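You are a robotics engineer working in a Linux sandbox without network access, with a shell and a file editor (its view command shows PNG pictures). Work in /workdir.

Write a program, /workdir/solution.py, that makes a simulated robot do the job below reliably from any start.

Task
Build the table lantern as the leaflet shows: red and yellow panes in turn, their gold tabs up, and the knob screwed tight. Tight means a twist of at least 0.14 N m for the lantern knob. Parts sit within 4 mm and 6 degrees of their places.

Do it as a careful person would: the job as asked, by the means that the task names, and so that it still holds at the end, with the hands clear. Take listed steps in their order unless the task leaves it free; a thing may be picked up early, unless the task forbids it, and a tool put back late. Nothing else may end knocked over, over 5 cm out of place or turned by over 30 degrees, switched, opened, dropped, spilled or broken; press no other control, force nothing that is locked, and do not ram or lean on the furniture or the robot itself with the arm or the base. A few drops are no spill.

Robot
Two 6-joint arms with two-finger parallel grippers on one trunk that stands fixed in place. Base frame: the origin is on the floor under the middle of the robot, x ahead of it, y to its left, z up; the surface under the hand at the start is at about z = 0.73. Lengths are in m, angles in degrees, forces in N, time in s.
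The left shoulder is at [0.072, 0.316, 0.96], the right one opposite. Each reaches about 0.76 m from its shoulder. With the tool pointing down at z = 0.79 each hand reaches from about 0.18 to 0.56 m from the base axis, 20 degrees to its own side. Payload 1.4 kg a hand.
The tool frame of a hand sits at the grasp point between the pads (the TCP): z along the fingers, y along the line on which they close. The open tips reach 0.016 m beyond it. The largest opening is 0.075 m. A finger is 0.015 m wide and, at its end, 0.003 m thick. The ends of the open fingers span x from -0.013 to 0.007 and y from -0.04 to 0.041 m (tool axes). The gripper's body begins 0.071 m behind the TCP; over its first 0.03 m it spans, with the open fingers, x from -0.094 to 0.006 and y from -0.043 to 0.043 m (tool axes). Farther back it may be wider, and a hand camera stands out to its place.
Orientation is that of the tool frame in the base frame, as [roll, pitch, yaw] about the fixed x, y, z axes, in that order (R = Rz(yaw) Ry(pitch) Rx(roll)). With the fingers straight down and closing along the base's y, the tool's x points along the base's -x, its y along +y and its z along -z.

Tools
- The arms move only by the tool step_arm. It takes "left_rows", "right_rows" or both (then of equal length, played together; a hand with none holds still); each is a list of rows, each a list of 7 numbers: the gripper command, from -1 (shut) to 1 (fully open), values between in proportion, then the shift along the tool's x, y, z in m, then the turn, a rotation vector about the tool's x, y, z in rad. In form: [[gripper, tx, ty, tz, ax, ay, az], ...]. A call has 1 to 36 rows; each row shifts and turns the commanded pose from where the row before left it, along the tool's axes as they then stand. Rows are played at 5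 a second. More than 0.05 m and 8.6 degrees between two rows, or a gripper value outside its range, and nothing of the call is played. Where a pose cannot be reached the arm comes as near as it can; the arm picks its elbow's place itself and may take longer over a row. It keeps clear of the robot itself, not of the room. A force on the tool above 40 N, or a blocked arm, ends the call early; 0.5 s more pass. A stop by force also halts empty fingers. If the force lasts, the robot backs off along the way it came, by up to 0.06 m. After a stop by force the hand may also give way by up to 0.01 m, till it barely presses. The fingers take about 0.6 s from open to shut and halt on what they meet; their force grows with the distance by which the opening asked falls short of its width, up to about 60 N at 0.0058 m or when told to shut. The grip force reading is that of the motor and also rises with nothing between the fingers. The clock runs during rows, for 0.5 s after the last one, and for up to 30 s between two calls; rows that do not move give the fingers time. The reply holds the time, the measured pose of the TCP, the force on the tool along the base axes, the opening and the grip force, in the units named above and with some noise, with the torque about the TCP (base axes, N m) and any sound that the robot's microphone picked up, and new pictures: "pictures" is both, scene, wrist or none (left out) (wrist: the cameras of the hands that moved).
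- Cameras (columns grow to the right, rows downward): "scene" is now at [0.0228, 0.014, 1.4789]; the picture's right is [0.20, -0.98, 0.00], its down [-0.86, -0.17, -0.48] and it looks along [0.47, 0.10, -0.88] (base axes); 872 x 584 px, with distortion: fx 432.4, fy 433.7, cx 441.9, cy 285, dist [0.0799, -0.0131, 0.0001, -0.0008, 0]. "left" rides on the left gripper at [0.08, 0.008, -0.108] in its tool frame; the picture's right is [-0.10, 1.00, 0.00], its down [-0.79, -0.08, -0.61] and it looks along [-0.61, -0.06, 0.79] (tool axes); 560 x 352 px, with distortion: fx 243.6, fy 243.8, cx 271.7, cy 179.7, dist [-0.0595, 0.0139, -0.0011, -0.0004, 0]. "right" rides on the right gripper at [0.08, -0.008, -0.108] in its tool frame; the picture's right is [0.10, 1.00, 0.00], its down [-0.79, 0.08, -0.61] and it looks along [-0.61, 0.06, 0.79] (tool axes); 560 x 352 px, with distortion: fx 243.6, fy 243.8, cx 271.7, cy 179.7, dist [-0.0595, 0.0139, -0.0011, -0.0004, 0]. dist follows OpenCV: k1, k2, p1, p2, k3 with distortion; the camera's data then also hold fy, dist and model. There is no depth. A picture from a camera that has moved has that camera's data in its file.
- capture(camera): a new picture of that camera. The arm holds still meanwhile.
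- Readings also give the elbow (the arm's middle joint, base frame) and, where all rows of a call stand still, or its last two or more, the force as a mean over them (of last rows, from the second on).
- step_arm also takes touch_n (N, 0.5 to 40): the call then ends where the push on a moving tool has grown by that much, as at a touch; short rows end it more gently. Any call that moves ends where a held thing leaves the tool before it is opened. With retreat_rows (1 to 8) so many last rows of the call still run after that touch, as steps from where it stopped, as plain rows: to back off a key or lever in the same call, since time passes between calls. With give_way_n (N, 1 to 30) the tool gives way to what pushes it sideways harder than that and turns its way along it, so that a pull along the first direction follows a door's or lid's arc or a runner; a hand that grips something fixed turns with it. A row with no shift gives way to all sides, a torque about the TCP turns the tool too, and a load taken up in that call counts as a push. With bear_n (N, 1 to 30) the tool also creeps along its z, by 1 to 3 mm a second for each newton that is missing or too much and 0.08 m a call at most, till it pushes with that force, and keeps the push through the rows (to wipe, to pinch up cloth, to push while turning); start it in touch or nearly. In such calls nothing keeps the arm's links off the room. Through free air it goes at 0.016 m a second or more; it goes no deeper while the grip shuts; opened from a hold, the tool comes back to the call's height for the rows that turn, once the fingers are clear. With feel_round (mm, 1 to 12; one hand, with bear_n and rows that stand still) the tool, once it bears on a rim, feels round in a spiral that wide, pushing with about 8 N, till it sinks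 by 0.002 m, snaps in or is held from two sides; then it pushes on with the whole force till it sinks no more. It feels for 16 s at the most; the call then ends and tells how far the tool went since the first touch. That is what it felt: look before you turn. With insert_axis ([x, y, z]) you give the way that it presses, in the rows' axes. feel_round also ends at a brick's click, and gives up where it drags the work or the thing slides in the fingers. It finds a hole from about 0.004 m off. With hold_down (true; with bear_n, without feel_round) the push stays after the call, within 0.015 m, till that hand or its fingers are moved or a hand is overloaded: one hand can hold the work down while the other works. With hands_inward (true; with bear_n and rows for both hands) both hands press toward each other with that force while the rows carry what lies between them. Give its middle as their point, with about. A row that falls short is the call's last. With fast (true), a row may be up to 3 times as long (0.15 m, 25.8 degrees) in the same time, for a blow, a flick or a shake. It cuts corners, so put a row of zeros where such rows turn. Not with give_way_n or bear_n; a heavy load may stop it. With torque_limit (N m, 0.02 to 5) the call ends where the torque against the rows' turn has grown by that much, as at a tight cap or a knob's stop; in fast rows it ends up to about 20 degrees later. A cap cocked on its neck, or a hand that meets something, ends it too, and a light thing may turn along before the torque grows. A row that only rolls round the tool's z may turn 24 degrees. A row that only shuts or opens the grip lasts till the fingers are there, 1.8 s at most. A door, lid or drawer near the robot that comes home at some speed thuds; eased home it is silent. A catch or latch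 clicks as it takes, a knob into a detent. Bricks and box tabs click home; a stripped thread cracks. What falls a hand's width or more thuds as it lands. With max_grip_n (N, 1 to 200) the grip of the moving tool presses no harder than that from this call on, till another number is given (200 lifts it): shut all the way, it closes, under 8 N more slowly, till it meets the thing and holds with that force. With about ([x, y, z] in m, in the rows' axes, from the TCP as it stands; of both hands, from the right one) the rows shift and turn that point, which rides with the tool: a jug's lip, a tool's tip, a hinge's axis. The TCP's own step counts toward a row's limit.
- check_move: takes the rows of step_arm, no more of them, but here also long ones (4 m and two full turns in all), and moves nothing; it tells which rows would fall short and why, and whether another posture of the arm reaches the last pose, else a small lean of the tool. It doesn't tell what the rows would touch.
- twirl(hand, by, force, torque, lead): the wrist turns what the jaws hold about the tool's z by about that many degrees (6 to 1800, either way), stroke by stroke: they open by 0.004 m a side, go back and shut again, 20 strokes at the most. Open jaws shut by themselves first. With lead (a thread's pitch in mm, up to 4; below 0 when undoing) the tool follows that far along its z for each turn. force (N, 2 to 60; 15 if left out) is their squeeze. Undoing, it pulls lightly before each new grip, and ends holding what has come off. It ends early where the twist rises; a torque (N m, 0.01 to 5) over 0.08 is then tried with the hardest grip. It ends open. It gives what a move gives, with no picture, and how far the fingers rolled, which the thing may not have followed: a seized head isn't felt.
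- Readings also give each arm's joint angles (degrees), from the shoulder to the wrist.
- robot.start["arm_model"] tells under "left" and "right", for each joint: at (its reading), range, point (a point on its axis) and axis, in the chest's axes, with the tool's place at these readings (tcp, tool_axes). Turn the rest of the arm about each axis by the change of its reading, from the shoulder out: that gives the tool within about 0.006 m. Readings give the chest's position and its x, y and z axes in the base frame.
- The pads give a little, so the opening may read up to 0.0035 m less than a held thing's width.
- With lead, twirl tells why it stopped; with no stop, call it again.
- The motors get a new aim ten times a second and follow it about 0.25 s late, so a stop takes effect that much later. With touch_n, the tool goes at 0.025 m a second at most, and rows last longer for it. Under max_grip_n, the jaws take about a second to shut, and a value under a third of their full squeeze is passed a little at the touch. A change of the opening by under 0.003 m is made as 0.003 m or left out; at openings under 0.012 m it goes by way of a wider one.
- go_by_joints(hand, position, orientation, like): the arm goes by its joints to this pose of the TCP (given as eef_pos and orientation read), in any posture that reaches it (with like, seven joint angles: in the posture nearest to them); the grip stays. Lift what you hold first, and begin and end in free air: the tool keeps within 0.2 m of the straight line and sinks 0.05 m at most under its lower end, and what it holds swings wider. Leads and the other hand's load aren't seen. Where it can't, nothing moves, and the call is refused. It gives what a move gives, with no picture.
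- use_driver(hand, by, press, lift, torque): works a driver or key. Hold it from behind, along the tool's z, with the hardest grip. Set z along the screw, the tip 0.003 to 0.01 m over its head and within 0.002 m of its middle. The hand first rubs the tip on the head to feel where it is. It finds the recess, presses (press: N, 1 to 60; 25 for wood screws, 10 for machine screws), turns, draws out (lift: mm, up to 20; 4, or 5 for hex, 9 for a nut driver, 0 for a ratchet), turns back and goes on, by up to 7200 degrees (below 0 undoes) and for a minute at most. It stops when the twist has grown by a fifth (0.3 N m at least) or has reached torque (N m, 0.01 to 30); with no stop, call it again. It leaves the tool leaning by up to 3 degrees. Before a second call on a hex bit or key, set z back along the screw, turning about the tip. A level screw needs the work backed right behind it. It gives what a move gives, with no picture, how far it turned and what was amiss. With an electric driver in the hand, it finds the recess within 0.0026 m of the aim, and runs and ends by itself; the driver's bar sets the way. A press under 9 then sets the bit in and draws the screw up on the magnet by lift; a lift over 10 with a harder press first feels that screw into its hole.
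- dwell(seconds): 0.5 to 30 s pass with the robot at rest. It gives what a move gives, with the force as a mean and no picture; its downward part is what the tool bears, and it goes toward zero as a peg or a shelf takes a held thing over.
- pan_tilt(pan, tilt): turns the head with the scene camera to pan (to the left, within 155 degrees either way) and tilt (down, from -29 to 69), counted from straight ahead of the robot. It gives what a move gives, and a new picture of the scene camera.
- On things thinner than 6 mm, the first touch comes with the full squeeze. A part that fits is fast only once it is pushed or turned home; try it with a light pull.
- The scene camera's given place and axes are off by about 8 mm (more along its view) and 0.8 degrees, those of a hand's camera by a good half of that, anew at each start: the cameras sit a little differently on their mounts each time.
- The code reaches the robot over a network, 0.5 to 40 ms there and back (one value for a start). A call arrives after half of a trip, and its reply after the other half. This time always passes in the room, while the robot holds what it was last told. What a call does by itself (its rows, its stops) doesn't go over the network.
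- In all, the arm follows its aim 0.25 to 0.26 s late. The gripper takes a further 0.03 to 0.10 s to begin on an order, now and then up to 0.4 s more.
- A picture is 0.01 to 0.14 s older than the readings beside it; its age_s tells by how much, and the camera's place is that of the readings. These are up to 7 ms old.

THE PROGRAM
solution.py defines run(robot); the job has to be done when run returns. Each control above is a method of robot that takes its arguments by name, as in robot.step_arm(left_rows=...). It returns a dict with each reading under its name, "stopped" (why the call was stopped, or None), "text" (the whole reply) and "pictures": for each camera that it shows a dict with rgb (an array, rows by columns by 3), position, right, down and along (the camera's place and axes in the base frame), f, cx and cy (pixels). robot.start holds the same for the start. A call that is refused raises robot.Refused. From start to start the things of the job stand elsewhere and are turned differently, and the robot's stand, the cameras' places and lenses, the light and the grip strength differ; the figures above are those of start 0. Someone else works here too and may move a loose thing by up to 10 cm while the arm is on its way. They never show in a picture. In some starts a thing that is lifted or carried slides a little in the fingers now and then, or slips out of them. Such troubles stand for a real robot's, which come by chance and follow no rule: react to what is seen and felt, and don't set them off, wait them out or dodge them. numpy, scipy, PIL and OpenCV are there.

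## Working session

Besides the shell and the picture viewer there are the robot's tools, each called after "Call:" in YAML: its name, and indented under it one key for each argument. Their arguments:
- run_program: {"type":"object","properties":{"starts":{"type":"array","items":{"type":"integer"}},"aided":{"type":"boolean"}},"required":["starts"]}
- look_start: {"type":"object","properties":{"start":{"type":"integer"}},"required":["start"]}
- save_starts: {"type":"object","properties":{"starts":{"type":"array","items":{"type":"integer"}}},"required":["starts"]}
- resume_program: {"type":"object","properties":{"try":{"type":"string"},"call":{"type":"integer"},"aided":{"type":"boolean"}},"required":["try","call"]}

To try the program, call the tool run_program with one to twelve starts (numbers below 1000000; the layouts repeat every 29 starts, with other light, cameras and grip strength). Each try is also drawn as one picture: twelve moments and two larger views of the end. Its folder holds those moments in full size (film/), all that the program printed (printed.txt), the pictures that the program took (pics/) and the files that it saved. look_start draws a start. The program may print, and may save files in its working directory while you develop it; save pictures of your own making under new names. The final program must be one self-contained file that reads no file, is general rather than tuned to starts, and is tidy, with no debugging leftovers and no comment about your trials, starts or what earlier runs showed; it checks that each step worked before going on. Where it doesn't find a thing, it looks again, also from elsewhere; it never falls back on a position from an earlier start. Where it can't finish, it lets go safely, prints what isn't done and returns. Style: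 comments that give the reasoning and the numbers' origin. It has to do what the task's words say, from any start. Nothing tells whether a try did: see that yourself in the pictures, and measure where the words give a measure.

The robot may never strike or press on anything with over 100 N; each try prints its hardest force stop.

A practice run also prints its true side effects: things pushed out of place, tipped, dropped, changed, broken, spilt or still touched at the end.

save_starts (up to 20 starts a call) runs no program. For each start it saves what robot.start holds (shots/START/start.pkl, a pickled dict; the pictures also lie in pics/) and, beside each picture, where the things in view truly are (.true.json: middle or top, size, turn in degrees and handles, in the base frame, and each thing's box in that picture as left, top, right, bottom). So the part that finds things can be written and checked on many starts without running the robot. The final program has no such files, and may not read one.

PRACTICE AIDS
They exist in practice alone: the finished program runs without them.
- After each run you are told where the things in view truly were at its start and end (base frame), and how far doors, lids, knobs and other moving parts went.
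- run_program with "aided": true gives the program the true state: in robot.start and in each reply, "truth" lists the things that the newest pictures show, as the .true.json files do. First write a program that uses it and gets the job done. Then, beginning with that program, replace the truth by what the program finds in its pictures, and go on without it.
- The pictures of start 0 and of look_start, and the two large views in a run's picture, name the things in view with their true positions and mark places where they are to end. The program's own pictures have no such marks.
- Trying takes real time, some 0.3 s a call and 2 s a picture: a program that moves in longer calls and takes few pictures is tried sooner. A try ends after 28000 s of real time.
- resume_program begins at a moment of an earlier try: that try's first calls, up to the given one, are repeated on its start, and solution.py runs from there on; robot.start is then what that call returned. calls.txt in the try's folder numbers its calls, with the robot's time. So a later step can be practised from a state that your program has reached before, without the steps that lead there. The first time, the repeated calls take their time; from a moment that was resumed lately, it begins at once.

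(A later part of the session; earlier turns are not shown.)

```bash
cd /workdir; cat src/d_view.py src/e_a_kin.py src/e_parts_how.py
```

```text
# ---------------------------------------------------------------- pictures

class View:
    """One picture, with its lens and the edge maps that shapes are matched against."""

    BINS = 8                # edge directions told apart in the coarse search

    def __init__(self, picture):
        self.rgb = picture['rgb'].astype(np.float32) / 255
        self.height, self.width = self.rgb.shape[:2]
        self.focal = np.array([picture['f'], picture.get('fy', picture['f'])])
        self.centre = np.array([picture['cx'], picture['cy']])
        self.dist = np.asarray(picture.get('dist', np.zeros(5)), float)
        axes = np.c_[picture['right'], picture['down'], picture['along']]
        self.read = pose(picture['position'], Rotation.from_matrix(axes).as_matrix())
        # Edges are located in the picture as it is, but their strength counts against the
        # brightness around them, so that dark wood in shadow weighs like a lit table.
        self.smooth = cv2.GaussianBlur(self.rgb, (0, 0), 0.6)
        self.level = np.sqrt(cv2.GaussianBlur(self.rgb.max(axis=2), (0, 0), 2.0) + 0.05)
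        self.maps = {}

    def project(self, points):
        """Pixels of points given in the camera's frame."""
        x, y = np.moveaxis(points[..., :2] / np.maximum(points[..., 2:], 0.01), -1, 0)
        k1, k2, p1, p2, k3 = self.dist
        r2 = np.minimum(x * x + y * y, 3.0)     # the lens formula holds only inside the picture
        radial = 1 + r2 * (k1 + r2 * (k2 + r2 * k3))
        u = x * radial + 2 * p1 * x * y + p2 * (r2 + 2 * x * x)
        v = y * radial + 2 * p2 * x * y + p1 * (r2 + 2 * y * y)
        return np.stack([u, v], axis=-1) * self.focal + self.centre

    def rays(self, pixels):
        """Lines of sight (z = 1) of pixels."""
        matrix = np.array([[self.focal[0], 0, self.centre[0]], [0, self.focal[1], self.centre[1]], [0, 0, 1]])
        flat = cv2.undistortPoints(np.asarray(pixels, float).reshape(-1, 1, 2), matrix, self.dist)[:, 0]
        return np.c_[flat, np.ones(len(flat))]

    def inside(self, pixels, margin=3):
        return ((pixels > margin) & (pixels < [self.width - 1 - margin, self.height - 1 - margin])).all(axis=-1)

    @staticmethod
    def sample(image, pixels):
        """Image values at a table (rows x columns x 2) of pixels."""
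        return cv2.remap(image, pixels.astype(np.float32), None, cv2.INTER_LINEAR, borderMode=cv2.BORDER_REPLICATE)

    def warm(self, table):
        """Where the picture is redder or yellower than the grey table (these pixels), as every part is."""
        red, _, blue = cv2.split(cv2.GaussianBlur(self.rgb, (0, 0), 1.2))
        warmth = (red - blue) / (red + blue + 0.05)
        local = cv2.morphologyEx(warmth, cv2.MORPH_TOPHAT, np.ones((171, 171), np.uint8))
        return (local > 0.05) & (warmth > np.median(warmth[table]) + 0.03)

    def depths(self, hiders):
        """How far off the known shapes are in the pixels that they take up, with a rim of two; 9 m elsewhere."""
        depth = np.full((self.height, self.width), 9, np.float32)
        solids = [apply(T, corners) for shape, T, _ in hiders for corners in shape.solids]
        for seen in sorted(solids, key=lambda seen: -seen[:, 2].mean()):
            if seen[:, 2].min() > 0.02:
                outline = cv2.convexHull(np.rint(self.project(seen)).astype(np.int32))
                cv2.fillConvexPoly(depth, outline, seen[:, 2].mean())
        depth[[0, -1]] = depth[:, [0, -1]] = 0
        return cv2.erode(depth, np.ones((5, 5), np.uint8))

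    def index(self, pixels):
        """Row and column of the nearest pixels inside the picture."""
        return (np.clip(pixels[..., 1] + 0.5, 0, self.height - 1).astype(int),
                np.clip(pixels[..., 0] + 0.5, 0, self.width - 1).astype(int))

    def edge_map(self, reach):
        """For each direction, how well an edge runs within about `reach` pixels of each pixel."""
        if reach not in self.maps:
            gx, gy = (cv2.Sobel(self.smooth, cv2.CV_32F, *order, scale=1 / 8) for order in ((1, 0), (0, 1)))
            xx, xy, yy = ((a * b).sum(axis=2) / self.level ** 2 for a, b in ((gx, gx), (gx, gy), (gy, gy)))
            layers = []
            for angle in np.arange(self.BINS) * np.pi / self.BINS:
                c, s = np.cos(angle), np.sin(angle)
                across = np.maximum(c * c * xx + 2 * c * s * xy + s * s * yy, 0)
                layer = (across / (xx + yy + 1e-6)) ** 3 * across / (across + 0.08 ** 2)
                if reach > 1:
                    disc = cv2.getStructuringElement(cv2.MORPH_ELLIPSE, (reach | 1, reach | 1))
                    layer = cv2.dilate(layer.astype(np.float32), disc)
                layer = cv2.GaussianBlur(layer.astype(np.float32), (0, 0), 0.6 * reach)
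                # Clutter has edges everywhere; taking off part of the local mean keeps it from attracting.
                layer -= 0.5 * cv2.GaussianBlur(layer, (0, 0), 2 * reach + 3)
                layer[[0, -1]] = layer[:, [0, -1]] = 0
                layers.append(layer)
            self.maps[reach] = np.array(layers)
        return self.maps[reach]

    def edge_score(self, pixels, normals, reach):
        """Edge-map values at the pixels, for edges with these normals."""
        layer = np.rint(np.arctan2(normals[..., 1], normals[..., 0]) * self.BINS / np.pi).astype(int) % self.BINS
        return self.edge_map(reach)[(layer, *self.index(pixels))]

    def nearest_edges(self, pixels, normals, reach):
        """Along each normal: the distance to the likeliest edge, its weight (0: none) and its way to the light."""
        step = 0.5
        steps = np.arange(-reach - 1.5, reach + 1.51, step)
        along = normals[:, ::-1] * [1, -1]
        line = pixels[:, None] + steps[None, :, None] * normals[:, None]
        profile = sum(self.sample(self.smooth, line + t * along[:, None]) for t in (-1, 0, 1)) / 3
        change = profile[:, 2:] - profile[:, :-2]
        slope = np.linalg.norm(change, axis=2) / self.sample(self.level, pixels[:, None])
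        before, middle, after = slope[:, :-2], slope[:, 1:-1], slope[:, 2:]
        steps = steps[2:-2]
        merit = middle * ((middle >= before) & (middle > after)) * np.exp(-0.5 * (steps / (0.6 * reach)) ** 2)
        best = (np.arange(len(pixels)), merit.argmax(axis=1))
        bend = np.minimum(before[best] - 2 * middle[best] + after[best], -1e-9)
        distance = steps[best[1]] + step * np.clip(0.5 * (before[best] - after[best]) / bend, -0.5, 0.5)
        # Grain alone gives slopes up to about 0.02.
        weight = np.clip((middle[best] - 0.02) / 0.08, 0, 1) * (merit[best] > 0)
        return distance, weight, unit(change[:, 1:-1][best] + 1e-9).sum(axis=1) / np.sqrt(3)


def visible_edges(view, shape, T, hiders):
    """The edge points of a shape at T (camera frame) that show: points, tangents in its own frame.

    hiders lists (shape, pose in the camera frame, margin) of all else that may be in the way.
    """
    eye = inv(T)[:3, 3]
    points, tangents = shape.edges(eye)
    seen = apply(T, points)
    keep = (seen[:, 2] > 0.03) & view.inside(view.project(seen))
    points, tangents = points[keep], tangents[keep]
    for other, place, margin in [(shape, T, -0.3 * MM)] + hiders:
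        back = inv(place)
        keep = ~other.hides(apply(back @ T, points), back[:3, 3], margin)
        points, tangents = points[keep], tangents[keep]
    return points, tangents


def edge_pixels(view, T, points, tangents):
    """Pixels, picture normals and foreshortening (pixels per edge point) of edge points."""
    pixels = view.project(apply(T, points))
    along = view.project(apply(T, points + 0.1 * Shape.SPACING * tangents)) - pixels
    length = np.linalg.norm(along, axis=1) + 1e-9
    return pixels, along[:, ::-1] * [1, -1] / length[:, None], 10 * length


class Search:
    """What a picture leaves unexplained: the warm pixels that no known thing takes up."""

    def __init__(self, view, camera, table, places, hiders):
        self.view, self.camera, self.places = view, camera, places
        self.depths = view.depths(hiders)
        # Beyond the table's edges lies a wooden floor, as warm as any part, so pixels there tell nothing.
        pixels = np.dstack(np.meshgrid(np.arange(1.5, view.width, 4), np.arange(1.5, view.height, 4)))
        rays = view.rays(pixels) @ camera[:3, :3].T
        spots = camera[:3, 3] + rays * (TABLE - camera[2, 3]) / np.minimum(rays[:, 2:], -1e-3)
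        beyond = (np.abs(apply(inv(table), spots)[:, :2]) > TABLE_SIZE / 2 - 10 * MM).any(axis=1)
        beyond = cv2.resize(beyond.reshape(pixels.shape[:2]) * 1.0, (view.width, view.height)) > 0.5
        self.covered = (self.depths < 9) | beyond
        self.fresh = ~self.covered & (view.warm(~self.covered) if (~self.covered).sum() > 1000 else False)

    def fills(self, points):
        """The share of points (camera frame, ... x n x 3) off the bare table; 0 unless some explain fresh pixels."""
        where = self.view.index(self.view.project(points))
        return (self.fresh | self.covered)[where].mean(axis=-1) * (self.fresh[where].mean(axis=-1) > 0.15)

    def poses(self, shape, rests):
        """Tries a shape in each rest pose at each place; returns the best few distinct poses in the room."""
        random, back, view = np.random.default_rng(0), inv(self.camera), self.view
        shifts = (self.places @ back[:3, :3].T).astype(np.float32)
        skin, outlines, found = random.choice(shape.skin, 32), {}, []
        reach = 3 if self.camera[2, 3] > TABLE + 0.5 else 5       # about half the places' spacing, in pixels
        for rest in rests:
            T, kept = back @ rest, np.arange(len(shifts))
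            for count in (6, 32):
                filled = self.fills(apply(T, skin[:count]).astype(np.float32) + shifts[kept, None])
                kept, filled = kept[filled > 0.65], filled[filled > 0.65]
            # Which edges show changes little within some 15 degrees of view.
            eyes = (self.camera[:3, 3] - self.places[kept] - rest[:3, 3]) @ rest[:3, :3]
            sides = np.rint(4 * unit(eyes))
            for key in np.unique(sides, axis=0):
                same = (sides == key).all(axis=1)
                if tuple(key) not in outlines:
                    points, tangents = shape.edges(eyes[same][0])
                    shown = random.permutation(len(points))[:600]
                    shown = shown[~shape.hides(points[shown], eyes[same][0], -0.3 * MM)][:150]
                    outlines[tuple(key)] = points[shown], points[shown] + MM * tangents[shown]
                seen, ahead = (apply(T, points).astype(np.float32) + shifts[kept[same], None]
                               for points in outlines[tuple(key)])
                pixels = view.project(seen)
                shows = seen[..., 2] < self.depths[view.index(pixels)]
                scores = view.edge_score(pixels, (view.project(ahead) - pixels)[..., ::-1] * [1, -1], reach) * shows
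                scores = scores.mean(axis=1) / np.sqrt(shows.mean(axis=1) + 0.01) + 0.1 * filled[same]
                found += [(score, place, rest) for score, place in zip(scores, self.places[kept[same]])]
        best, apart = [], max(12 * MM, 0.1 * np.ptp(skin, axis=0).max())
        for _, place, rest in sorted(found, key=lambda entry: -entry[0])[:600]:
            T = pose(place) @ rest
            if len(best) < 8 and all(np.abs(apply(T, skin) - apply(other, skin)).max() > apart for other in best):
                best.append(T)
        return best


# ---------------------------------------------------------------- kinematics

class Linkage:
    """One arm in closed form. Joints: swing, shoulder, elbow, wrist pitch, wrist yaw, roll.

    The three middle joints bend in one upright plane and are counted from straight up;
    the lengths and ranges are those of robot.start['arm_model'].
    """

    SHOULDER, UPPER, FORE, CRANK, WRIST = 0.02, 0.264, 0.245, 0.06, 0.074
    TCP = np.array([0.044, 0, 0.166])       # from the wrist's centre, in the tool's axes
    LOW = np.array([-140, -88, 14, -88, -88, -118]) * DEG       # the elbow is stretched at 14
    HIGH = np.array([140, 118, 175, 88, 88, 118]) * DEG

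    def __init__(self, start, side):
        points = np.array(start['arm_model'][side]['point']) + start['chest position']
        self.base = np.array([*points[0, :2], points[1, 2]])

    def frames(self, q):
        """Tool pose, and a point on and the axis of each joint, for joint angles (... x 6)."""
        swing, shoulder, elbow, pitch, yaw, roll = np.moveaxis(q, -1, 0)
        out = np.stack([np.cos(swing), np.sin(swing), 0 * swing], axis=-1)
        across = np.cross(Z, out)

        def leaning(angle):
            return np.sin(angle)[..., None] * out + np.cos(angle)[..., None] * Z

        bend = shoulder + elbow + pitch
        points = [self.base + 0 * out, self.base + self.SHOULDER * out]
        points.append(points[-1] + self.UPPER * leaning(shoulder))
        fore = shoulder + elbow
        points.append(points[-1] + self.FORE * leaning(fore) + self.CRANK * leaning(fore - np.pi / 2))
        points += 2 * [points[-1] + self.WRIST * leaning(bend)]
        hinge = leaning(bend + np.pi / 2)
        z = np.cos(yaw)[..., None] * leaning(bend) - np.sin(yaw)[..., None] * across
        x = np.cos(roll)[..., None] * hinge + np.sin(roll)[..., None] * np.cross(z, hinge)
        T = np.zeros(q.shape[:-1] + (4, 4))
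        T[..., :3, :3] = np.stack([x, np.cross(z, x), z], axis=-1)
        T[..., :3, 3] = points[-1] + T[..., :3, :3] @ self.TCP
        T[..., 3, 3] = 1
        return T, np.stack(points, axis=-2), np.stack([Z + 0 * out, across, across, across, hinge, z], axis=-2)

    def tool(self, q):
        return self.frames(q)[0]

    def joints(self, T):
        """Joint angles for tool poses (... x 4 x 4); out of reach, the elbow comes out below its range."""
        centre = T[..., :3, 3] - T[..., :3, :3] @ self.TCP - self.base
        swing = np.arctan2(centre[..., 1], centre[..., 0])
        c, s = np.cos(swing)[..., None], np.sin(swing)[..., None]
        out, across = c * T[..., 0, :3] + s * T[..., 1, :3], c * T[..., 1, :3] - s * T[..., 0, :3]
        bend = np.arctan2(out[..., 2], T[..., 2, 2]) % (2 * np.pi)
        reach = np.hypot(centre[..., 0], centre[..., 1]) - self.SHOULDER - self.WRIST * np.sin(bend)
        rise = centre[..., 2] - self.WRIST * np.cos(bend)
        fore = np.hypot(self.FORE, self.CRANK)
        cosine = (reach ** 2 + rise ** 2 - self.UPPER ** 2 - fore ** 2) / (2 * self.UPPER * fore)
        knee = np.arccos(np.clip(cosine, -1, 1)) - np.maximum(cosine - 1, 0)
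        shoulder = np.arctan2(reach, rise) - np.arctan2(fore * np.sin(knee), self.UPPER + fore * np.cos(knee))
        elbow = knee + np.arctan2(self.CRANK, self.FORE)
        yaw, roll = -np.arcsin(np.clip(across[..., 2], -1, 1)), np.arctan2(across[..., 0], across[..., 1])
        return np.stack([swing, shoulder, elbow, bend - shoulder - elbow, yaw, roll], axis=-1)

    def room(self, q):
        """The least angle left to the end of any joint's range; the elbow's stretch counts a third."""
        low = (q - self.LOW) * [1, 1, 1 / 3, 1, 1, 1]
        return np.minimum(low, self.HIGH - q).min(axis=-1)


def grasp(place, facing, pitch):
    """Tool pose at a place: the fingers point down, then swing up by pitch toward the heading `facing`."""
    return pose(place, rot(facing * Z) @ rot((np.pi - pitch) * Y))


# ---------------------------------------------------------------- how each part is held and fitted

PAD = pose(mm(0, 0, 8))     # the middle of the pads' ends, where they touch first
AROUND = range(0, 360, 15)

# holds: tool poses in the part's frame; width and opening of the jaws in m; squeeze in N;
# tilt: the tool's lean from upright, in degrees, that serves best; contact: what the pads lie on.
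BALL, ROD, FACES = 1, 2, 3      # the number of the part's freedoms that the pads then set
Grip = namedtuple('Grip', 'holds width opening squeeze tilt contact', defaults=[ROD])

# entry: the part's height over its seat at the first touch; points: the places on it that must meet their
# counterparts, to within `tolerance`; play: how loosely it sits, in mm and degrees; rest: the height at which
# it is let go; home: the height from which it still drops in, if the hand gets no lower.
Joint = namedtuple('Joint', 'entry points tolerance play rest home', defaults=(0, 2.5 * MM))

# period: the turn in degrees after which it looks the same (0: any); rests: how it can lie on the table;
# share: how much of its outline a picture must show; weight in N; rise: the height from which the fingers
# come down on it, clear of its top, and the lift that frees it;
# grips and side_grips: for when it is upright and when it lies on its side.
Kind = namedtuple('Kind', 'shape period rests share weight rise grips side_grips joint',
                  defaults=(0.5, 0, 0, (), (), None))


def grasps(place, facings, pitches, at=EYE):
    """Tool poses, in a part's frame, that have the pads at a place; angles in degrees."""
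    return np.array([at @ grasp(place, f * DEG, p * DEG) @ inv(PAD) for p in pitches for f in facings])


def side_grasps(place, facing=180):
    """Holds on a lying part from above, with the hand either way round, leaning toward the part's top."""
    pitches = np.arange(45, 91, 5)
    return np.vstack([grasps(place, [facing], pitches), grasps(place, [facing + 180], -pitches)])


def rolled(holds, angles):
    """Holds turned either way about a round part's axis."""
    return np.vstack([pose(turn=side * angle * DEG * Z) @ holds for angle in angles for side in (-1, 1)])


def lying(height, middle, up=X, dip=0):
    """A part on its side, with the axis `up` upward, its middle over the origin and its top dipped (degrees)."""
    turn = rot(dip * DEG * Y) @ np.array([Z, np.cross(up, Z), up])
    return pose(height * MM * Z, turn) @ pose(-middle * MM * Z)


TIP, ENDS = np.zeros((1, 3)), mm((-30, 0, 0), (30, 0, 0))
RACKED = Joint(23 * MM, ENDS, 0.7 * MM, ([1, .5, .3], [1.3, .3, .5]))       # a pane in a bay of the rack
KINDS = {
    'foot': Kind(foot_shape(), 60, [EYE], 0.5, 8.0, 40 * MM,
                 [Grip(grasps(mm(0, 0, 37), AROUND, (5, 15, 25, 35)), 49.4 * MM, 62 * MM, 60, 10)]),
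    'roof': Kind(roof_shape(), 60, [EYE], 0.4, 2.5, 50 * MM,
                 [Grip(grasps(mm(0, 0, 79), AROUND, range(5, 61, 5)), 30 * MM, 50 * MM, 60, 25)], (),
                 Joint(14 * MM, np.c_[polygon(70 * MM), np.zeros(6)], 1.2 * MM, ([1, 1, .5], [.3, .3, 1.5]))),
    # The crown is held across the two rails of one side.
    'crown': Kind(crown_shape(), 60, [EYE], 0.5, 0.8, 50 * MM,
                  [Grip(np.vstack([grasps(mm(0, 0, 10.5), (0, 180), range(0, 41, 10), at) for at in SLOTS]),
                        22 * MM, 45 * MM, 60, 20, FACES)], (),
                  Joint(13 * MM, np.array(SOCKETS)[:, :3, 3], 1.2 * MM, ([1, 1, .5], [.3, .3, .5]))),
    'rack': Kind(rack_shape(), 180, [EYE], 0.45),
    'stand': Kind(stand_shape(), 180, [EYE], 0.45),
    'leaflet': Kind(leaflet_shape(), 90, [EYE], 0.4),
    'post': Kind(post_shape(), 0, [lying(7.5, 70.5)], 0.4, 0.3, 70 * MM,
                 [Grip(grasps(mm(0, 0, 92), AROUND, range(15, 46, 5)), 16 * MM, 32 * MM, 60, 25),
                  Grip(grasps(mm(0, 0, 138), AROUND, range(-5, 46, 10)), 9.5 * MM, 24 * MM, 60, -10)],
                 [Grip(side_grasps(mm(3.5, 0, 80)), 16 * MM, 36 * MM, 60, 20)],
                 Joint(13.5 * MM, TIP, 0.7 * MM, ([.4, .4, .5], [.5, .5, 0]))),
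    # A pane is held at its tab, by the faces or by the edges, and let go before the fingers meet the crown.
    'pane': Kind(pane_shape(), 360, [lying(2.5, 76.5, Y)], 0.5, 0.3, 40 * MM,
                 [Grip(grasps(mm(0, 0, 147), (0, 180), range(-10, 51, 5)), 5 * MM, 22 * MM, 40, 20, FACES),
                  Grip(grasps(mm(0, 0, 147), (90, 270), range(20, 61, 5)), 60 * MM, 72 * MM, 20, 25)],
                 [Grip(side_grasps(mm(0, 7.5, 140), 270), 60 * MM, 75 * MM, 30, 20)],
                 Joint(141 * MM, ENDS, 0.7 * MM, ([.7, .5, .5], [.3, .3, .5]), 6 * MM, 10.5 * MM)),
    'candle': Kind(candle_shape(), 0, [EYE, lying(19, 35)], 0.4, 0.6, 65 * MM,
                   [Grip(grasps(mm(0, 0, 55), AROUND, range(5, 51, 5)), 38 * MM, 55 * MM, 20, 25)],
                   [Grip(side_grasps(mm(0, 0, 50)), 38 * MM, 58 * MM, 30, 20)],
                   Joint(12 * MM, TIP, 0.6 * MM, ([.7, .7, .5], [.3, .3, 0]))),
    # The knob slides 7 mm onto the stud before the thread takes. Where it lies hard by something tall, the hand
    # leans away from that, or takes it by its slim finial. After a fall it may lie tipped onto the finial.
    'knob': Kind(knob_shape(), 0, [lying(14, 18), EYE, lying(11.6, 18, dip=27)], 0.5, 0.3, 40 * MM,
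                 [Grip(grasps(mm(0, 0, 11.5), AROUND, range(20, 46, 5)), 28 * MM, 50 * MM, 30, 35)],
                 [Grip(side_grasps(mm(0, 0, 11)), 28 * MM, 50 * MM, 30, 20),
                  Grip(rolled(side_grasps(mm(3.5, 0, 11)), (13, 25)), 28 * MM, 38 * MM, 30, 0),
                  Grip(rolled(side_grasps(mm(3, 0, 27.5)), (25, 30, 35)), 17 * MM, 26 * MM, 30, -30, BALL)],
                 Joint(7 * MM, TIP, 0.4 * MM, ([.5, .5, 1], [1, 1, 0]))),
}


def flat(T):
    """The upright pose on the table below T, with the same heading."""
    return pose([*T[:2, 3], TABLE], yaw_of(T) * Z)
```

```bash
cd /workdir; cat src/f_belief.py src/g_arm.py
```

```text
# ---------------------------------------------------------------- what is known, and how well

FIXED = np.zeros((6, 6))


class Belief:
    """One Kalman filter over the errors of all things, cameras and arms.

    The readings are off by up to 6 degrees and the fits are about a millimetre wide, so every
    picture serves both to place the things in it and to calibrate the arm that took it.
    """

    SIZE = 220

    def __init__(self):
        self.cover = np.zeros((self.SIZE, self.SIZE))
        self.members = []

    def enrol(self, member, cover):
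        start = self.members[-1].block.stop if self.members else 0
        member.block = slice(start, start + len(cover))
        self.members.append(member)
        self.loosen(member.block, cover)

    def save(self):
        return self.cover.copy(), [dict(vars(member)) for member in self.members]

    def restore(self, saved):
        self.cover = saved[0].copy()
        for member, values in zip(self.members, saved[1]):
            vars(member).update(values)

    def loosen(self, block, cover):
        self.cover[block, block] += cover

    def recast(self, block, jacobian):
        """Makes a block's errors a linear function of all present errors."""
        self.cover[block] = jacobian @ self.cover
        self.cover[:, block] = self.cover @ jacobian.T

    def learn(self, jacobian, surprise, noise):
        shared = self.cover @ jacobian.T
        gain = np.linalg.solve(jacobian @ shared + noise, shared.T).T
        self.cover -= gain @ shared.T
        self.cover = (self.cover + self.cover.T) / 2
        for member in self.members:
            member.correct(gain[member.block] @ surprise)


class Thing:
    """A part, a holder or a camera, posed in its parent: the room (None), another thing or an arm."""

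    def __init__(self, belief, name, shape=None, parent=None, T=EYE, cover=FIXED):
        self.belief, self.name, self.shape, self.parent, self.T = belief, name, shape, parent, T
        self.slip = FIXED       # how it may be found shifted without warning
        self.lost = False
        belief.enrol(self, cover)

    def put(self, parent, T, cover, slip=FIXED):
        """Gives it a new pose that owes nothing to the old one."""
        self.parent, self.T, self.slip, self.lost = parent, T, slip, False
        self.belief.recast(self.block, np.zeros((6, Belief.SIZE)))
        self.belief.loosen(self.block, cover)

    def pass_to(self, parent, cover, slip):
        """Gives it a new parent where it stands; cover is what the change may do to its pose."""
        T = self.world()
        self.belief.recast(self.block, adjoint(inv(T)) @ (self.jacobian() - parent.jacobian()))
        self.belief.loosen(self.block, cover)
        self.parent, self.T, self.slip = parent, inv(parent.world()) @ T, slip

    def world(self):
        return self.parent.world() @ self.T if self.parent else self.T

    def jacobian(self):
        """Its motion in the room's axes for each error in the filter."""
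        J = self.parent.jacobian() if self.parent else np.zeros((6, Belief.SIZE))
        J[:, self.block] = adjoint(self.world())
        return J

    def correct(self, step):
        self.T = nudge(self.T, step)


def edge_slopes(view, T, points, normals):
    """How far each edge point moves across its edge, in pixels, for each small step of the pose."""
    seen = apply(T, points)
    pixels = view.project(seen)
    slope = np.stack([((view.project(seen + 1e-5 * axis) - pixels) * normals).sum(axis=1)
                      for axis in T[:3, :3].T], axis=1) / 1e-5
    return np.c_[slope, np.cross(points, slope)]


class Fit:
    """The pose of a shape in a picture, found near a forecast T whose covariance is `cover`."""

    def __init__(self, view, shape, T, cover, hiders):
        self.view, self.forecast = view, T
        self.cover = cover + doubt(0.05, 0.02)
        self.step, self.information = np.zeros(6), np.zeros((6, 6))
        self.share = self.length = 0.0
        points, tangents = visible_edges(view, shape, T, hiders)
        if len(points) < 15:
            return
        _, normals, lengths = edge_pixels(view, T, points, tangents)
        slopes = edge_slopes(view, T, points, normals)
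        blur = np.percentile(np.sqrt(((slopes @ self.cover) * slopes).sum(axis=1)), 90)
        if blur > 1.2:
            self.search(points, normals, lengths, blur)
            points, tangents = visible_edges(view, shape, self.pose(), hiders)
        if len(points) >= 15:
            self.refine(points, tangents)

    def pose(self):
        return nudge(self.forecast, self.step)

    def search(self, points, normals, lengths, blur):
        """Breeds random poses toward the best overlap with ever sharper edge maps."""
        random = np.random.default_rng(0)
        chosen = np.argsort(random.random(len(points)) / np.minimum(lengths, 2.5))[:240]
        points, normals = points[chosen], normals[chosen]
        root = np.linalg.cholesky(self.cover)
        draws = random.normal(size=(int(min(400 * blur, 5000)), 6))
        draws[0] = 0
        for reach, kept in [(9, 100), (9, 60), (5, 40), (5, 30), (3, 30), (3, 20), (1, 20), (1, 10)]:
            if reach > 1.5 * blur + 1.5:
                continue
            steps = draws @ root.T
            turned = points @ Rotation.from_rotvec(steps[:, 3:]).as_matrix().transpose(0, 2, 1)
            pixels = self.view.project(apply(self.forecast, turned + steps[:, None, :3]).astype(np.float32))
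            score = self.view.edge_score(pixels, normals[None], reach).mean(axis=1) - 0.003 * (draws ** 2).sum(axis=1)
            best = draws[np.argsort(-score)[:kept]]
            a, b, c = best[random.integers(kept, size=(3, 500))]
            draws = np.vstack([best, a + 0.6 * (b - c)])
        self.step = root @ draws[0]

    def refine(self, points, tangents):
        """Draws each edge point to the nearest edge in the picture, by robust least squares.

        Blur and gloss shift all edges toward the dark by up to half a pixel. That shift is fitted
        too, for on a slender part it would pass for several millimetres of distance.
        """
        prior, bias = np.linalg.inv(self.cover), 0.0
        for reach in (3, 2.5, 2, 2, 1.5, 1.5):
            T = self.pose()
            pixels, normals, lengths = edge_pixels(self.view, T, points, tangents)
            distance, strength, lighter = self.view.nearest_edges(pixels, normals, reach)
            slopes = edge_slopes(self.view, T, points, normals)
            lengths = np.minimum(lengths, 2.5)
            # Neighbouring points err alike, so each 2.5 pixels of edge count with an error of 1 pixel.
            miss = distance - bias * lighter
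            weight = strength * lengths / 2.5 / (1 + (4 * miss / reach) ** 2)
            to_bias = weight * lighter / (weight @ lighter ** 2 + 1 / 0.4 ** 2)
            weighted = slopes.T * weight - np.outer(slopes.T @ (weight * lighter), to_bias)
            self.information = weighted @ slopes
            change = np.linalg.solve(self.information + prior, weighted @ distance - prior @ self.step)
            self.step, bias = self.step + change, to_bias @ (distance - slopes @ change)
        self.seen = points[strength > 0.2]
        self.length = lengths.sum()
        self.share = lengths[(np.abs(miss) < 0.7) & (strength > 0.2)].sum() / self.length

    def reading(self):
        """What the picture alone says: the step from the forecast, and its covariance."""
        faint = 1e-4 * np.linalg.inv(self.cover)
        noise = np.linalg.inv(self.information + faint)
        step = self.step + noise @ np.linalg.solve(self.cover, self.step)
        # Shading and small errors of the shapes leave an outline off by 0.3 mm and 0.3 pixels, however
        # long it is. That tells most on the distance and the tilt, which are judged by its size.
        middle = self.seen.mean(axis=0)
        sight = middle - inv(self.pose())[:3, 3]
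        size = np.linalg.norm(np.cross(self.seen - middle, unit(sight)), axis=1).mean()
        error = np.hypot(0.3 * MM, 0.3 * np.linalg.norm(sight) / self.view.focal[0])
        depth = np.r_[sight * error / size, 0, 0, 0]
        return step, noise + np.outer(depth, depth) + doubt(0.3, 0.6 * error / size / DEG, pose(middle))


# ---------------------------------------------------------------- the arms

def euler_pose(place, angles):
    return pose(place, Rotation.from_euler('xyz', angles, degrees=True).as_matrix())


def read_pose(reply, side):
    return euler_pose(reply[side + '_eef_pos'], reply[side + '_orientation'])


class Arm:
    """An arm as it truly stands, given its readings and the errors learnt so far."""

    # Errors of the six joints, in degrees: prior mean and spread, from fits of pictures to readings.
    # The rows multiply: 1, the gravity torque (N m), its sign, the last direction of travel, and 1
    # again for a rest that holds only while the posture changes little.
    ERRORS = np.array([[0, 0, 0, 1.5, 0, 0], [0, .047, .02, .35, .6, 0], [0, 0, 0, .1, .1, 0],
                       [-.15, -.045, 0, -.03, -.06, -.07], [0, 0, 0, 0, 0, 0]]) * DEG
    SPREADS = np.array([[.7, .7, .7, 2.2, 2.2, 2.2], [0, .03, .04, .2, .4, 0], [0, 0, 0, .1, .1, .05],
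                        [.05, .04, .03, .04, .05, .06], [.08, .08, .08, .12, .15, .15]]) * DEG
    MASSES = [0, 1.3, 0.9, 0.45, 0.4, 0.7]      # kg, carried beyond each joint
    STIFFNESS = np.array([80, 80, 110, 14, 10, 10])      # N m / rad, from pressing on the table
    LINKS = [link_shape(264, 38, 38), link_shape(252, 35, 70), link_shape(74, 35, 70)]
    WRIST = wrist_shape()

    def __init__(self, belief, start, side):
        self.belief, self.side = belief, side
        self.linkage = Linkage(start, side)
        self.base = Thing(belief, 'base', T=pose(self.linkage.base + mm(5, 0, 0), -0.6 * DEG * Y),
                          cover=doubt([6, 4, 4], [.4, .6, .3]))
        self.errors = self.ERRORS.copy()
        belief.enrol(self, np.diag(self.SPREADS.ravel() ** 2))
        self.command = read_pose(start, side)
        self.q = self.linkage.joints(self.command)
        self.gap, self.grip, self.twist = start[side + '_finger_gap'], 1.0, 0.0
        self.travel = np.zeros(6)
        self.holding, self.span, self.weight = None, 0.0, 0.0       # a held thing's Grip, the gap on it, its weight
        # How far the command has to lead a joint that moves backward or forward; refined in use.
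        self.lead = np.array([[-.25, -.6, -.58, -.46, -.38, -.4], [.25, .47, .5, .38, .38, .4]]) * DEG
        # Folded over its own base, an arm hides nothing from the head and keeps off the furniture beside it.
        self.berth = np.array([45 * np.sign(self.linkage.base[1]), -25, 105, 75, 0, 0]) * DEG
        self.mount = inv(self.command) @ View(start['pictures'][side]).read
        self.camera = Thing(belief, side, parent=self, T=self.mount, cover=doubt([3, 2.5, 4.5], 0.35))

    def factors(self, q, travel):
        T, points, axes = self.linkage.frames(q)
        ends = np.concatenate([points[..., 1:, :], T[..., None, :3, 3]], axis=-2)
        moments = (points + ends) / 2 * np.c_[self.MASSES]
        carried = np.c_[np.cumsum(self.MASSES[::-1])[::-1]]
        beyond = np.cumsum(moments[..., ::-1, :], axis=-2)[..., ::-1, :] - points * carried
        torque = (np.cross(beyond, -9.81 * Z) * axes).sum(axis=-1)
        return np.stack(np.broadcast_arrays(1.0, torque, np.tanh(torque / 0.05), travel, 1.0), axis=-2)

    def bent(self, q, travel=None):
        """True joint angles for read ones."""
        return q + (self.factors(q, self.travel if travel is None else travel) * self.errors).sum(axis=-2)

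    def sag(self, q):
        """The joints' give under each newton that hangs from the tool, with the sign that makes up for it."""
        T, points, axes = self.linkage.frames(q)
        return np.cross(axes, T[:3, 3] - points)[:, 2] / self.STIFFNESS

    def friction(self, q):
        """Each joint's friction against its usual one: the shoulder's grows with the torque on it, some 5.5 N m."""
        torque = abs(self.factors(q, self.travel)[1, 1]) + self.weight * abs(self.sag(q)[1]) * self.STIFFNESS[1]
        return np.array([1, (2.1 + torque) / 7.6, 1, 1, 1, 1])

    def stoop(self, place):
        """The change of the joints, by the shoulder alone, that lowers a place by 1 m; and the way that it takes."""
        _, points, axes = self.linkage.frames(self.q)
        way = np.cross(axes[1], place - points[1])
        return -np.eye(6)[1] / way[2], unit(way)

    def shift(self):
        return self.base.T @ pose(-self.linkage.base)

    def world(self, q=None):
        return self.shift() @ self.linkage.tool(self.bent(self.q if q is None else q))

    def joints_for(self, T, travel=None):
        """The readings at which the tool is truly at T (... x 4 x 4)."""
        q = true = self.linkage.joints(inv(self.shift()) @ T)
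        for _ in range(2):
            q = q + true - self.bent(q, travel)
        return q

    def jacobian(self):
        _, points, axes = self.linkage.frames(self.bent(self.q))
        twists = adjoint(self.shift()) @ np.c_[np.cross(points, axes), axes].T
        J = self.base.jacobian()
        J[:, self.block] = np.hstack([twists * factor for factor in self.factors(self.q, self.travel)])
        return J

    def correct(self, step):
        self.errors = self.errors + step.reshape(self.errors.shape)

    def moved(self, path):
        """Takes note of joint readings passed on the way, the last being the present one."""
        change = np.linalg.norm(path[-1] - self.q)
        for q in path:
            self.travel = np.clip(self.travel + (q - self.q) / (0.25 * DEG), -1, 1)
            self.q = q
        kept, rest = np.exp(-change / (40 * DEG)), slice(self.block.stop - 6, self.block.stop)
        self.errors[-1] *= kept
        self.belief.cover[rest] *= kept
        self.belief.cover[:, rest] *= kept
        self.belief.loosen(rest, np.diag(self.SPREADS[-1] ** 2) * (1 - kept ** 2))

    def bodies(self, q=None, gap=None, as_read=False):
        """(shape, pose) of the jaws, the wrist and the three links: in the room, or where the readings put them."""
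        q = self.q if q is None else q
        T, points, axes = self.linkage.frames(q if as_read else self.bent(q))
        places = [T, T]
        for a, b in zip(points[1:4], points[2:5]):
            places.append(pose(a, np.c_[np.cross(axes[1], unit(b - a)), axes[1], unit(b - a)]))
        shapes = [jaw_shape(round((self.gap if gap is None else gap) / MM)), self.WRIST] + self.LINKS
        return list(zip(shapes, places if as_read else self.shift() @ places))
```

```bash
cd /workdir; cat src/h_eyes.py
```

```text
# ---------------------------------------------------------------- looking

class Trouble(Exception):
    """A step did not go as planned; the caller looks again and retries or gives up."""

    def __init__(self, message, suspect=None):
        super().__init__(message)
        self.suspect = suspect      # a thing that, seen from near, was not where it was thought to be


class Part(Thing):
    """A thing on the table. It counts as lost until a picture has shown it."""

    def __init__(self, belief, name):
        self.kind = KINDS[name]
        super().__init__(belief, name, self.kind.shape)
        self.lost, self.fitted = True, 0        # fitted: the number of its seat on the lantern, from 1
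        self.play = FIXED       # how loosely it lies or sits
        self.haunts = []        # (parent, pose) of seats and places where it may turn up when it is lost
        self.mirages = []       # places where the head took it to be, and a hand did not find it
        self.tries = []         # (arm, hold) with which it was to be taken
        self.tints = []

    def astray(self):
        """Whether it is lost, or sits on something that is."""
        return self.lost or isinstance(self.parent, Part) and self.parent.astray()

    def root(self):
        """What carries it on the table, or itself."""
        return self.parent.root() if isinstance(self.parent, Part) else self

    def middle(self):
        return apply(self.world(), self.shape.corners.mean(axis=0))

    def headings(self, rest):
        """A way to lie on the table, turned in steps of some 8 mm at its ends, nearest to how it lay."""
        upright = tilt_of(rest) < 1 * DEG
        period = self.kind.period * DEG if upright else 2 * np.pi
        radius = np.linalg.norm(apply(rest, self.shape.corners)[:, :2], axis=1).max()
        count = int(period * np.clip(radius, 0.025, 0.14) / (8 * MM)) + 1
        return [pose(turn=(upright * yaw_of(self.world()) + period * ((k + 0.5) / count - 0.5)) * Z) @ rest
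                for k in range(count)]

    def adrift(self, T, shift, turn):
        """Covariance of its pose T when it may be shifted (mm) and turned (degrees) flat on the table."""
        spins_unseen = self.kind.period == 0 and tilt_of(T) < 45 * DEG
        return doubt([shift, shift, 0.15], [0.05, 0.05, 0 if spins_unseen else turn], inv(T) @ flat(T))

    def edge_on(self, T):
        """What a fit (T: in the camera's frame) cannot tell of a pane seen within 10 degrees of edge-on.

        Its far edge is then mistaken for the near one, which hides how it is turned about that.
        """
        x, y, _ = inv(T)[:3, 3]
        return doubt(0, 15 * Z * (self.name == 'pane' and abs(y) < 0.18 * abs(x)), pose(np.sign(x) * ENDS[1]))

    def lay(self, T, shift, turn):
        """Notes that it lies on the table at T, give or take so many mm and degrees."""
        self.play = self.adrift(T, 1, 1)
        self.put(None, T, self.adrift(T, shift, turn), self.adrift(T, 4, 10 if self.name == 'knob' else 3))

    def lose(self):
        """Notes that its place is unknown; the last one is kept, to begin the search there."""
        if not self.lost and not isinstance(self.parent, Arm):
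            self.haunts = self.haunts + [(self.parent, self.T)]
        self.put(None, self.world(), FIXED)
        self.lost = True

    def joint(self, parent):
        return RACKED if parent.name == 'rack' else self.kind.joint

    def seat(self, parent, T):
        """Notes that it sits in a seat of the parent. A part that hangs on a rim shows as a slip."""
        self.play = doubt(*self.joint(parent).play)
        self.put(parent, T, self.play, doubt([2, 2, 5], [2.5, 2.5, 2 * (self.kind.period > 0)]))


class Eyes:
    """What stands where, as the three cameras tell it."""

    TRUNK, GROUND = trunk_shape(), ground_shape()
    HEAD_DOUBT = doubt([5, 5, 12], 0.7)
    ENOUGH = 50             # pixels of outline; less could be matched by chance

    def __init__(self, robot):
        self.robot = robot
        self.belief = Belief()
        self.arms = self.left, self.right = [Arm(self.belief, robot.start, side) for side in ('left', 'right')]
        self.head = Thing(self.belief, 'scene', T=View(robot.start['pictures']['scene']).read, cover=self.HEAD_DOUBT)
        self.table = pose([0.55, 0, TABLE])     # the middle of its top
        # The large things come first: once found, they explain the pixels in which small ones might be fancied.
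        names = ['foot', 'roof', 'crown', 'rack', 'stand', 'leaflet'] + 6 * ['pane'] + 6 * ['post'] + ['candle', 'knob']
        self.things = [Part(self.belief, name) for name in names]
        self.foot, self.roof, self.crown, self.rack, self.stand, self.leaflet = self.things[:6]
        self.panes, self.posts = self.things[6:12], self.things[12:18]
        self.candle, self.knob = self.things[18:]
        for parts, holder, seats in [(self.panes, self.rack, BAYS), (self.posts, self.stand, COLLARS)]:
            for part, seat in zip(parts, seats):
                part.seat(holder, seat)
                part.slip, part.haunts = FIXED, [(holder, each) for each in seats]

    def other(self, arm):
        return self.arms[arm is self.left]

    def trunk(self):
        """The trunk's pose: it is off its nominal place by as much as the arms' bases are."""
        return pose(np.mean([arm.base.T[:3, 3] - arm.linkage.base for arm in self.arms], axis=0))

    def held(self, arm):
        return next((thing for thing in self.things if thing.parent is arm), None)

    def known(self):
        """The things whose places are known."""
        return [thing for thing in self.things if not thing.astray()]

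    def resting(self):
        """The known things that are in neither hand."""
        return [thing for thing in self.known() if thing.parent not in self.arms]

    def family(self, thing):
        """A thing and all that sits on it."""
        return [thing] + [each for child in self.things if child.parent is thing for each in self.family(child)]

    @staticmethod
    def skins(things):
        """Points all over these things, in the room."""
        return np.vstack([np.zeros((1, 3))] + [apply(thing.world(), thing.shape.skin) for thing in things])

    def hiders(self, camera, skip):
        """All that may stand between a camera and the things in `skip`, in the camera's frame."""
        back = inv(camera.world())
        hiders = [(thing.shape, back @ thing.world(), 0) for thing in self.known() if thing not in skip]
        for arm in self.arms:
            own = camera.parent is arm
            hiders += [(shape, back @ T, 0.7 * MM if own else 4 * MM) for shape, T in arm.bodies()[:1 if own else None]]
        return hiders + [(self.TRUNK, back, 3 * MM)]

    def forecast(self, camera, thing):
        """A thing's pose in a camera's frame, and how that pose depends on the filter's errors."""
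        T = thing.world()
        return inv(camera.world()) @ T, adjoint(inv(T)) @ (thing.jacobian() - camera.jacobian())

    @staticmethod
    def joined(things):
        """The things as one shape, in the frame of the first."""
        return Group([(thing.shape, inv(things[0].world()) @ thing.world()) for thing in things])

    def match(self, view, camera, things, share, noise=FIXED, guess=FIXED):
        """Fits things as one in a picture, and learns from it if that share of their outline shows.

        noise is added to the fit's own. guess is added to the doubt of a pose that was itself read off the picture.
        """
        T, jacobian = self.forecast(camera, things[0])
        fit = Fit(view, self.joined(things), T, jacobian @ self.belief.cover @ jacobian.T, self.hiders(camera, things))
        if fit.length >= self.ENOUGH and fit.share >= share:
            step, own_noise = fit.reading()
            self.belief.loosen(things[0].block, guess)
            self.belief.learn(jacobian, step, own_noise + noise + things[0].edge_on(fit.pose()))
        return fit

    def locate(self, views, thing):
        """Matches a thing in (camera, picture) pairs. True: found; False: not there; None: the pictures do not tell."""
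        def attempt():
            fits = [self.match(view, camera, [thing], thing.kind.share) for camera, view in views]
            fits = [fit for fit in fits if fit.length >= self.ENOUGH]
            matched = sum(fit.share * fit.length for fit in fits)
            return matched / sum(fit.length for fit in fits) if fits else np.nan, matched

        before = self.belief.save()
        share, matched = attempt()
        if share < (0.86 if thing.parent in self.arms else 0.8) and thing.slip.any():
            # It may have slipped. A looser fit always gains a little, so it must gain clearly, and not by hiding.
            after = self.belief.save()
            self.belief.restore(before)
            self.belief.loosen(thing.block, thing.slip)
            looser, more = attempt()
            if looser > max(share + 0.07, thing.kind.share + 0.03) and more > 1.05 * matched:
                share = looser
            else:
                self.belief.restore(after)
        if share >= thing.kind.share:
            for camera, view in views if thing in self.panes else []:
                self.see_colour(view, camera, thing)
            return True
        return False if share < thing.kind.share - 0.12 else None

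    def see_colour(self, view, camera, pane):
        """Notes green over red in a pane's ground colour, where neither its frame nor a neighbour blurs into it."""
        T = inv(camera.world()) @ pane.world()
        if 4.3 * MM * abs(unit(T[:3, 3]) @ T[:3, 1]) * view.focal[0] / np.linalg.norm(T[:3, 3]) > 0.6:
            hiders = [(shape, place, margin + 2 * MM) for shape, place, margin in self.hiders(camera, [pane])]
            points, _ = visible_edges(view, self.GROUND, T, hiders)
            red, green, _ = view.smooth[view.index(view.project(apply(T, points)))].T
            pane.tints = pane.tints + list(green / (red + 0.01))

    def picture(self, camera):
        view = View(self.robot.capture(camera=camera.name)['pictures'][camera.name])
        arm = camera.parent
        if arm:
            arm.moved([arm.linkage.joints(view.read @ inv(arm.mount))])
            self.orient(view, camera)
        return view

    def orient(self, view, camera):
        """A hand camera that may be far off is first set right by all things at once, which cannot be mistaken."""
        things = self.resting()
        if things and (camera.jacobian() @ self.belief.cover @ camera.jacobian().T)[3:, 3:].trace() > (1.2 * DEG) ** 2:
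            self.match(view, camera, things, 0.3, doubt(2.5, 0.5))

    def look(self, cameras, things):
        """Takes pictures and locates the things in them, in this order."""
        views = [(camera, self.picture(camera)) for camera in cameras]
        return {thing: self.locate(views, thing) if thing in self.known() else None for thing in things}

    def see_fingers(self, arm, view):
        """The fingers' outline in the hand's picture tells where the camera sits on its mount."""
        jacobian = np.zeros((6, Belief.SIZE))
        jacobian[:, arm.camera.block] = -adjoint(arm.camera.T)
        cover = jacobian @ self.belief.cover @ jacobian.T
        fit = Fit(view, jaw_shape(round(arm.gap / MM)), inv(arm.camera.T), cover, [])
        if fit.share > 0.45:
            self.belief.learn(jacobian, *fit.reading())

    # ------------------------------------------------------------ finding things anew

    def find_table(self):
        """Turns the head to the table, places that by its edges, and returns the picture."""
        view = View(self.robot.pan_tilt(pan=0, tilt=58)['pictures']['scene'])
        self.head.put(None, view.read, self.HEAD_DOUBT)
        # The window's rails look like the far edge, so several distances are tried.
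        cover, hiders = doubt([20, 80, 12], [0.7, 0.7, 2]), self.hiders(self.head, [])
        fits = [Fit(view, table_shape(), inv(view.read) @ pose([x, 0, TABLE]), cover, hiders)
                for x in np.arange(0.42, 0.7, 0.05)]
        best = max(fits, key=lambda fit: fit.share)
        if best.share < 0.4:
            raise Trouble('the table does not show')
        self.table = flat(view.read @ best.pose())
        return view

    def grid(self, step, margin):
        """Places on the table, at least `margin` from its edges."""
        x, y = (np.arange(margin - size / 2, size / 2 - margin, step) for size in TABLE_SIZE)
        return apply(self.table, np.stack(np.broadcast_arrays(x[:, None], y, 0), axis=-1).reshape(-1, 3))

    def vacant(self, thing, parent, T):
        """Whether a seat is to be had: its place is known, and no like part sits in it."""
        others = [each for each in self.things
                  if each.parent is parent and each.kind is thing.kind and each is not thing]
        return not parent.astray() and all(np.linalg.norm((each.T - T)[:3, 3]) > 10 * MM for each in others)

    def find(self, view, camera, thing):
        """Seeks a thing, with all that sits on it, in its haunts and all over the table."""
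        family, before, options = self.family(thing), self.belief.save(), []
        shape, radius = self.joined(family), np.linalg.norm(np.ptp(thing.shape.corners[:, :2], axis=0)) / 2
        search = Search(view, camera.world(), self.table, self.grid(7 * MM, 0), self.hiders(camera, family))
        others = self.skins([each for each in self.known() if each not in family])
        poses = [T for rest in thing.kind.rests for T in search.poses(shape, thing.headings(rest))]
        if not thing.lost:
            # It may be as it was or, if it lies on its side, end for end.
            poses.append(thing.T)
            if tilt_of(thing.T) > 45 * DEG:
                poses.append(pose(thing.middle(), np.pi * Z) @ pose(-thing.middle()) @ thing.T)
        haunts = [(parent, T) for parent, T in thing.haunts if not parent or self.vacant(thing, parent, T)]
        for parent, T in haunts + [(None, T) for T in poses]:
            if parent:
                thing.seat(parent, T)
                self.belief.loosen(thing.block, thing.slip)
            else:
                thing.lay(T, 5, 10 if thing is self.knob else 4)
            fit = self.match(view, camera, family, thing.kind.share, guess=FIXED if parent else thing.adrift(T, 60, 30))
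            filled = 1 if parent else search.fills(apply(fit.pose(), shape.skin))
            apart = parent or thing.shape.distance(apply(inv(thing.world()), others)).min() > -5 * MM
            if camera is self.head and any(np.linalg.norm(thing.middle() - place) < radius for place in thing.mirages):
                apart = False
            # The shorter an outline, the more of it may be matched by chance.
            shows = fit.length >= self.ENOUGH and fit.share >= thing.kind.share + 1.3 / np.sqrt(fit.length)
            if shows and filled > 0.65 and apart:
                options.append((fit.share * filled ** 2 * fit.length ** 0.3, self.belief.save()))
            self.belief.restore(before)
        if options:
            self.belief.restore(max(options, key=lambda option: option[0])[1])
            thing.mirages = thing.mirages if camera is self.head else []
        return bool(options)

    def survey(self, view, camera):
        """Seeks the lost things in a picture and checks the loose ones; returns those gone from their places."""
        missing = []
        for thing in self.things:
            if thing.lost:
                self.find(view, camera, thing)
            elif not (thing.fitted or thing.parent in self.arms or thing.astray()):
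                if self.locate([(camera, view)], thing) is False and not thing.parent:
                    missing.append(thing)
        return missing
```

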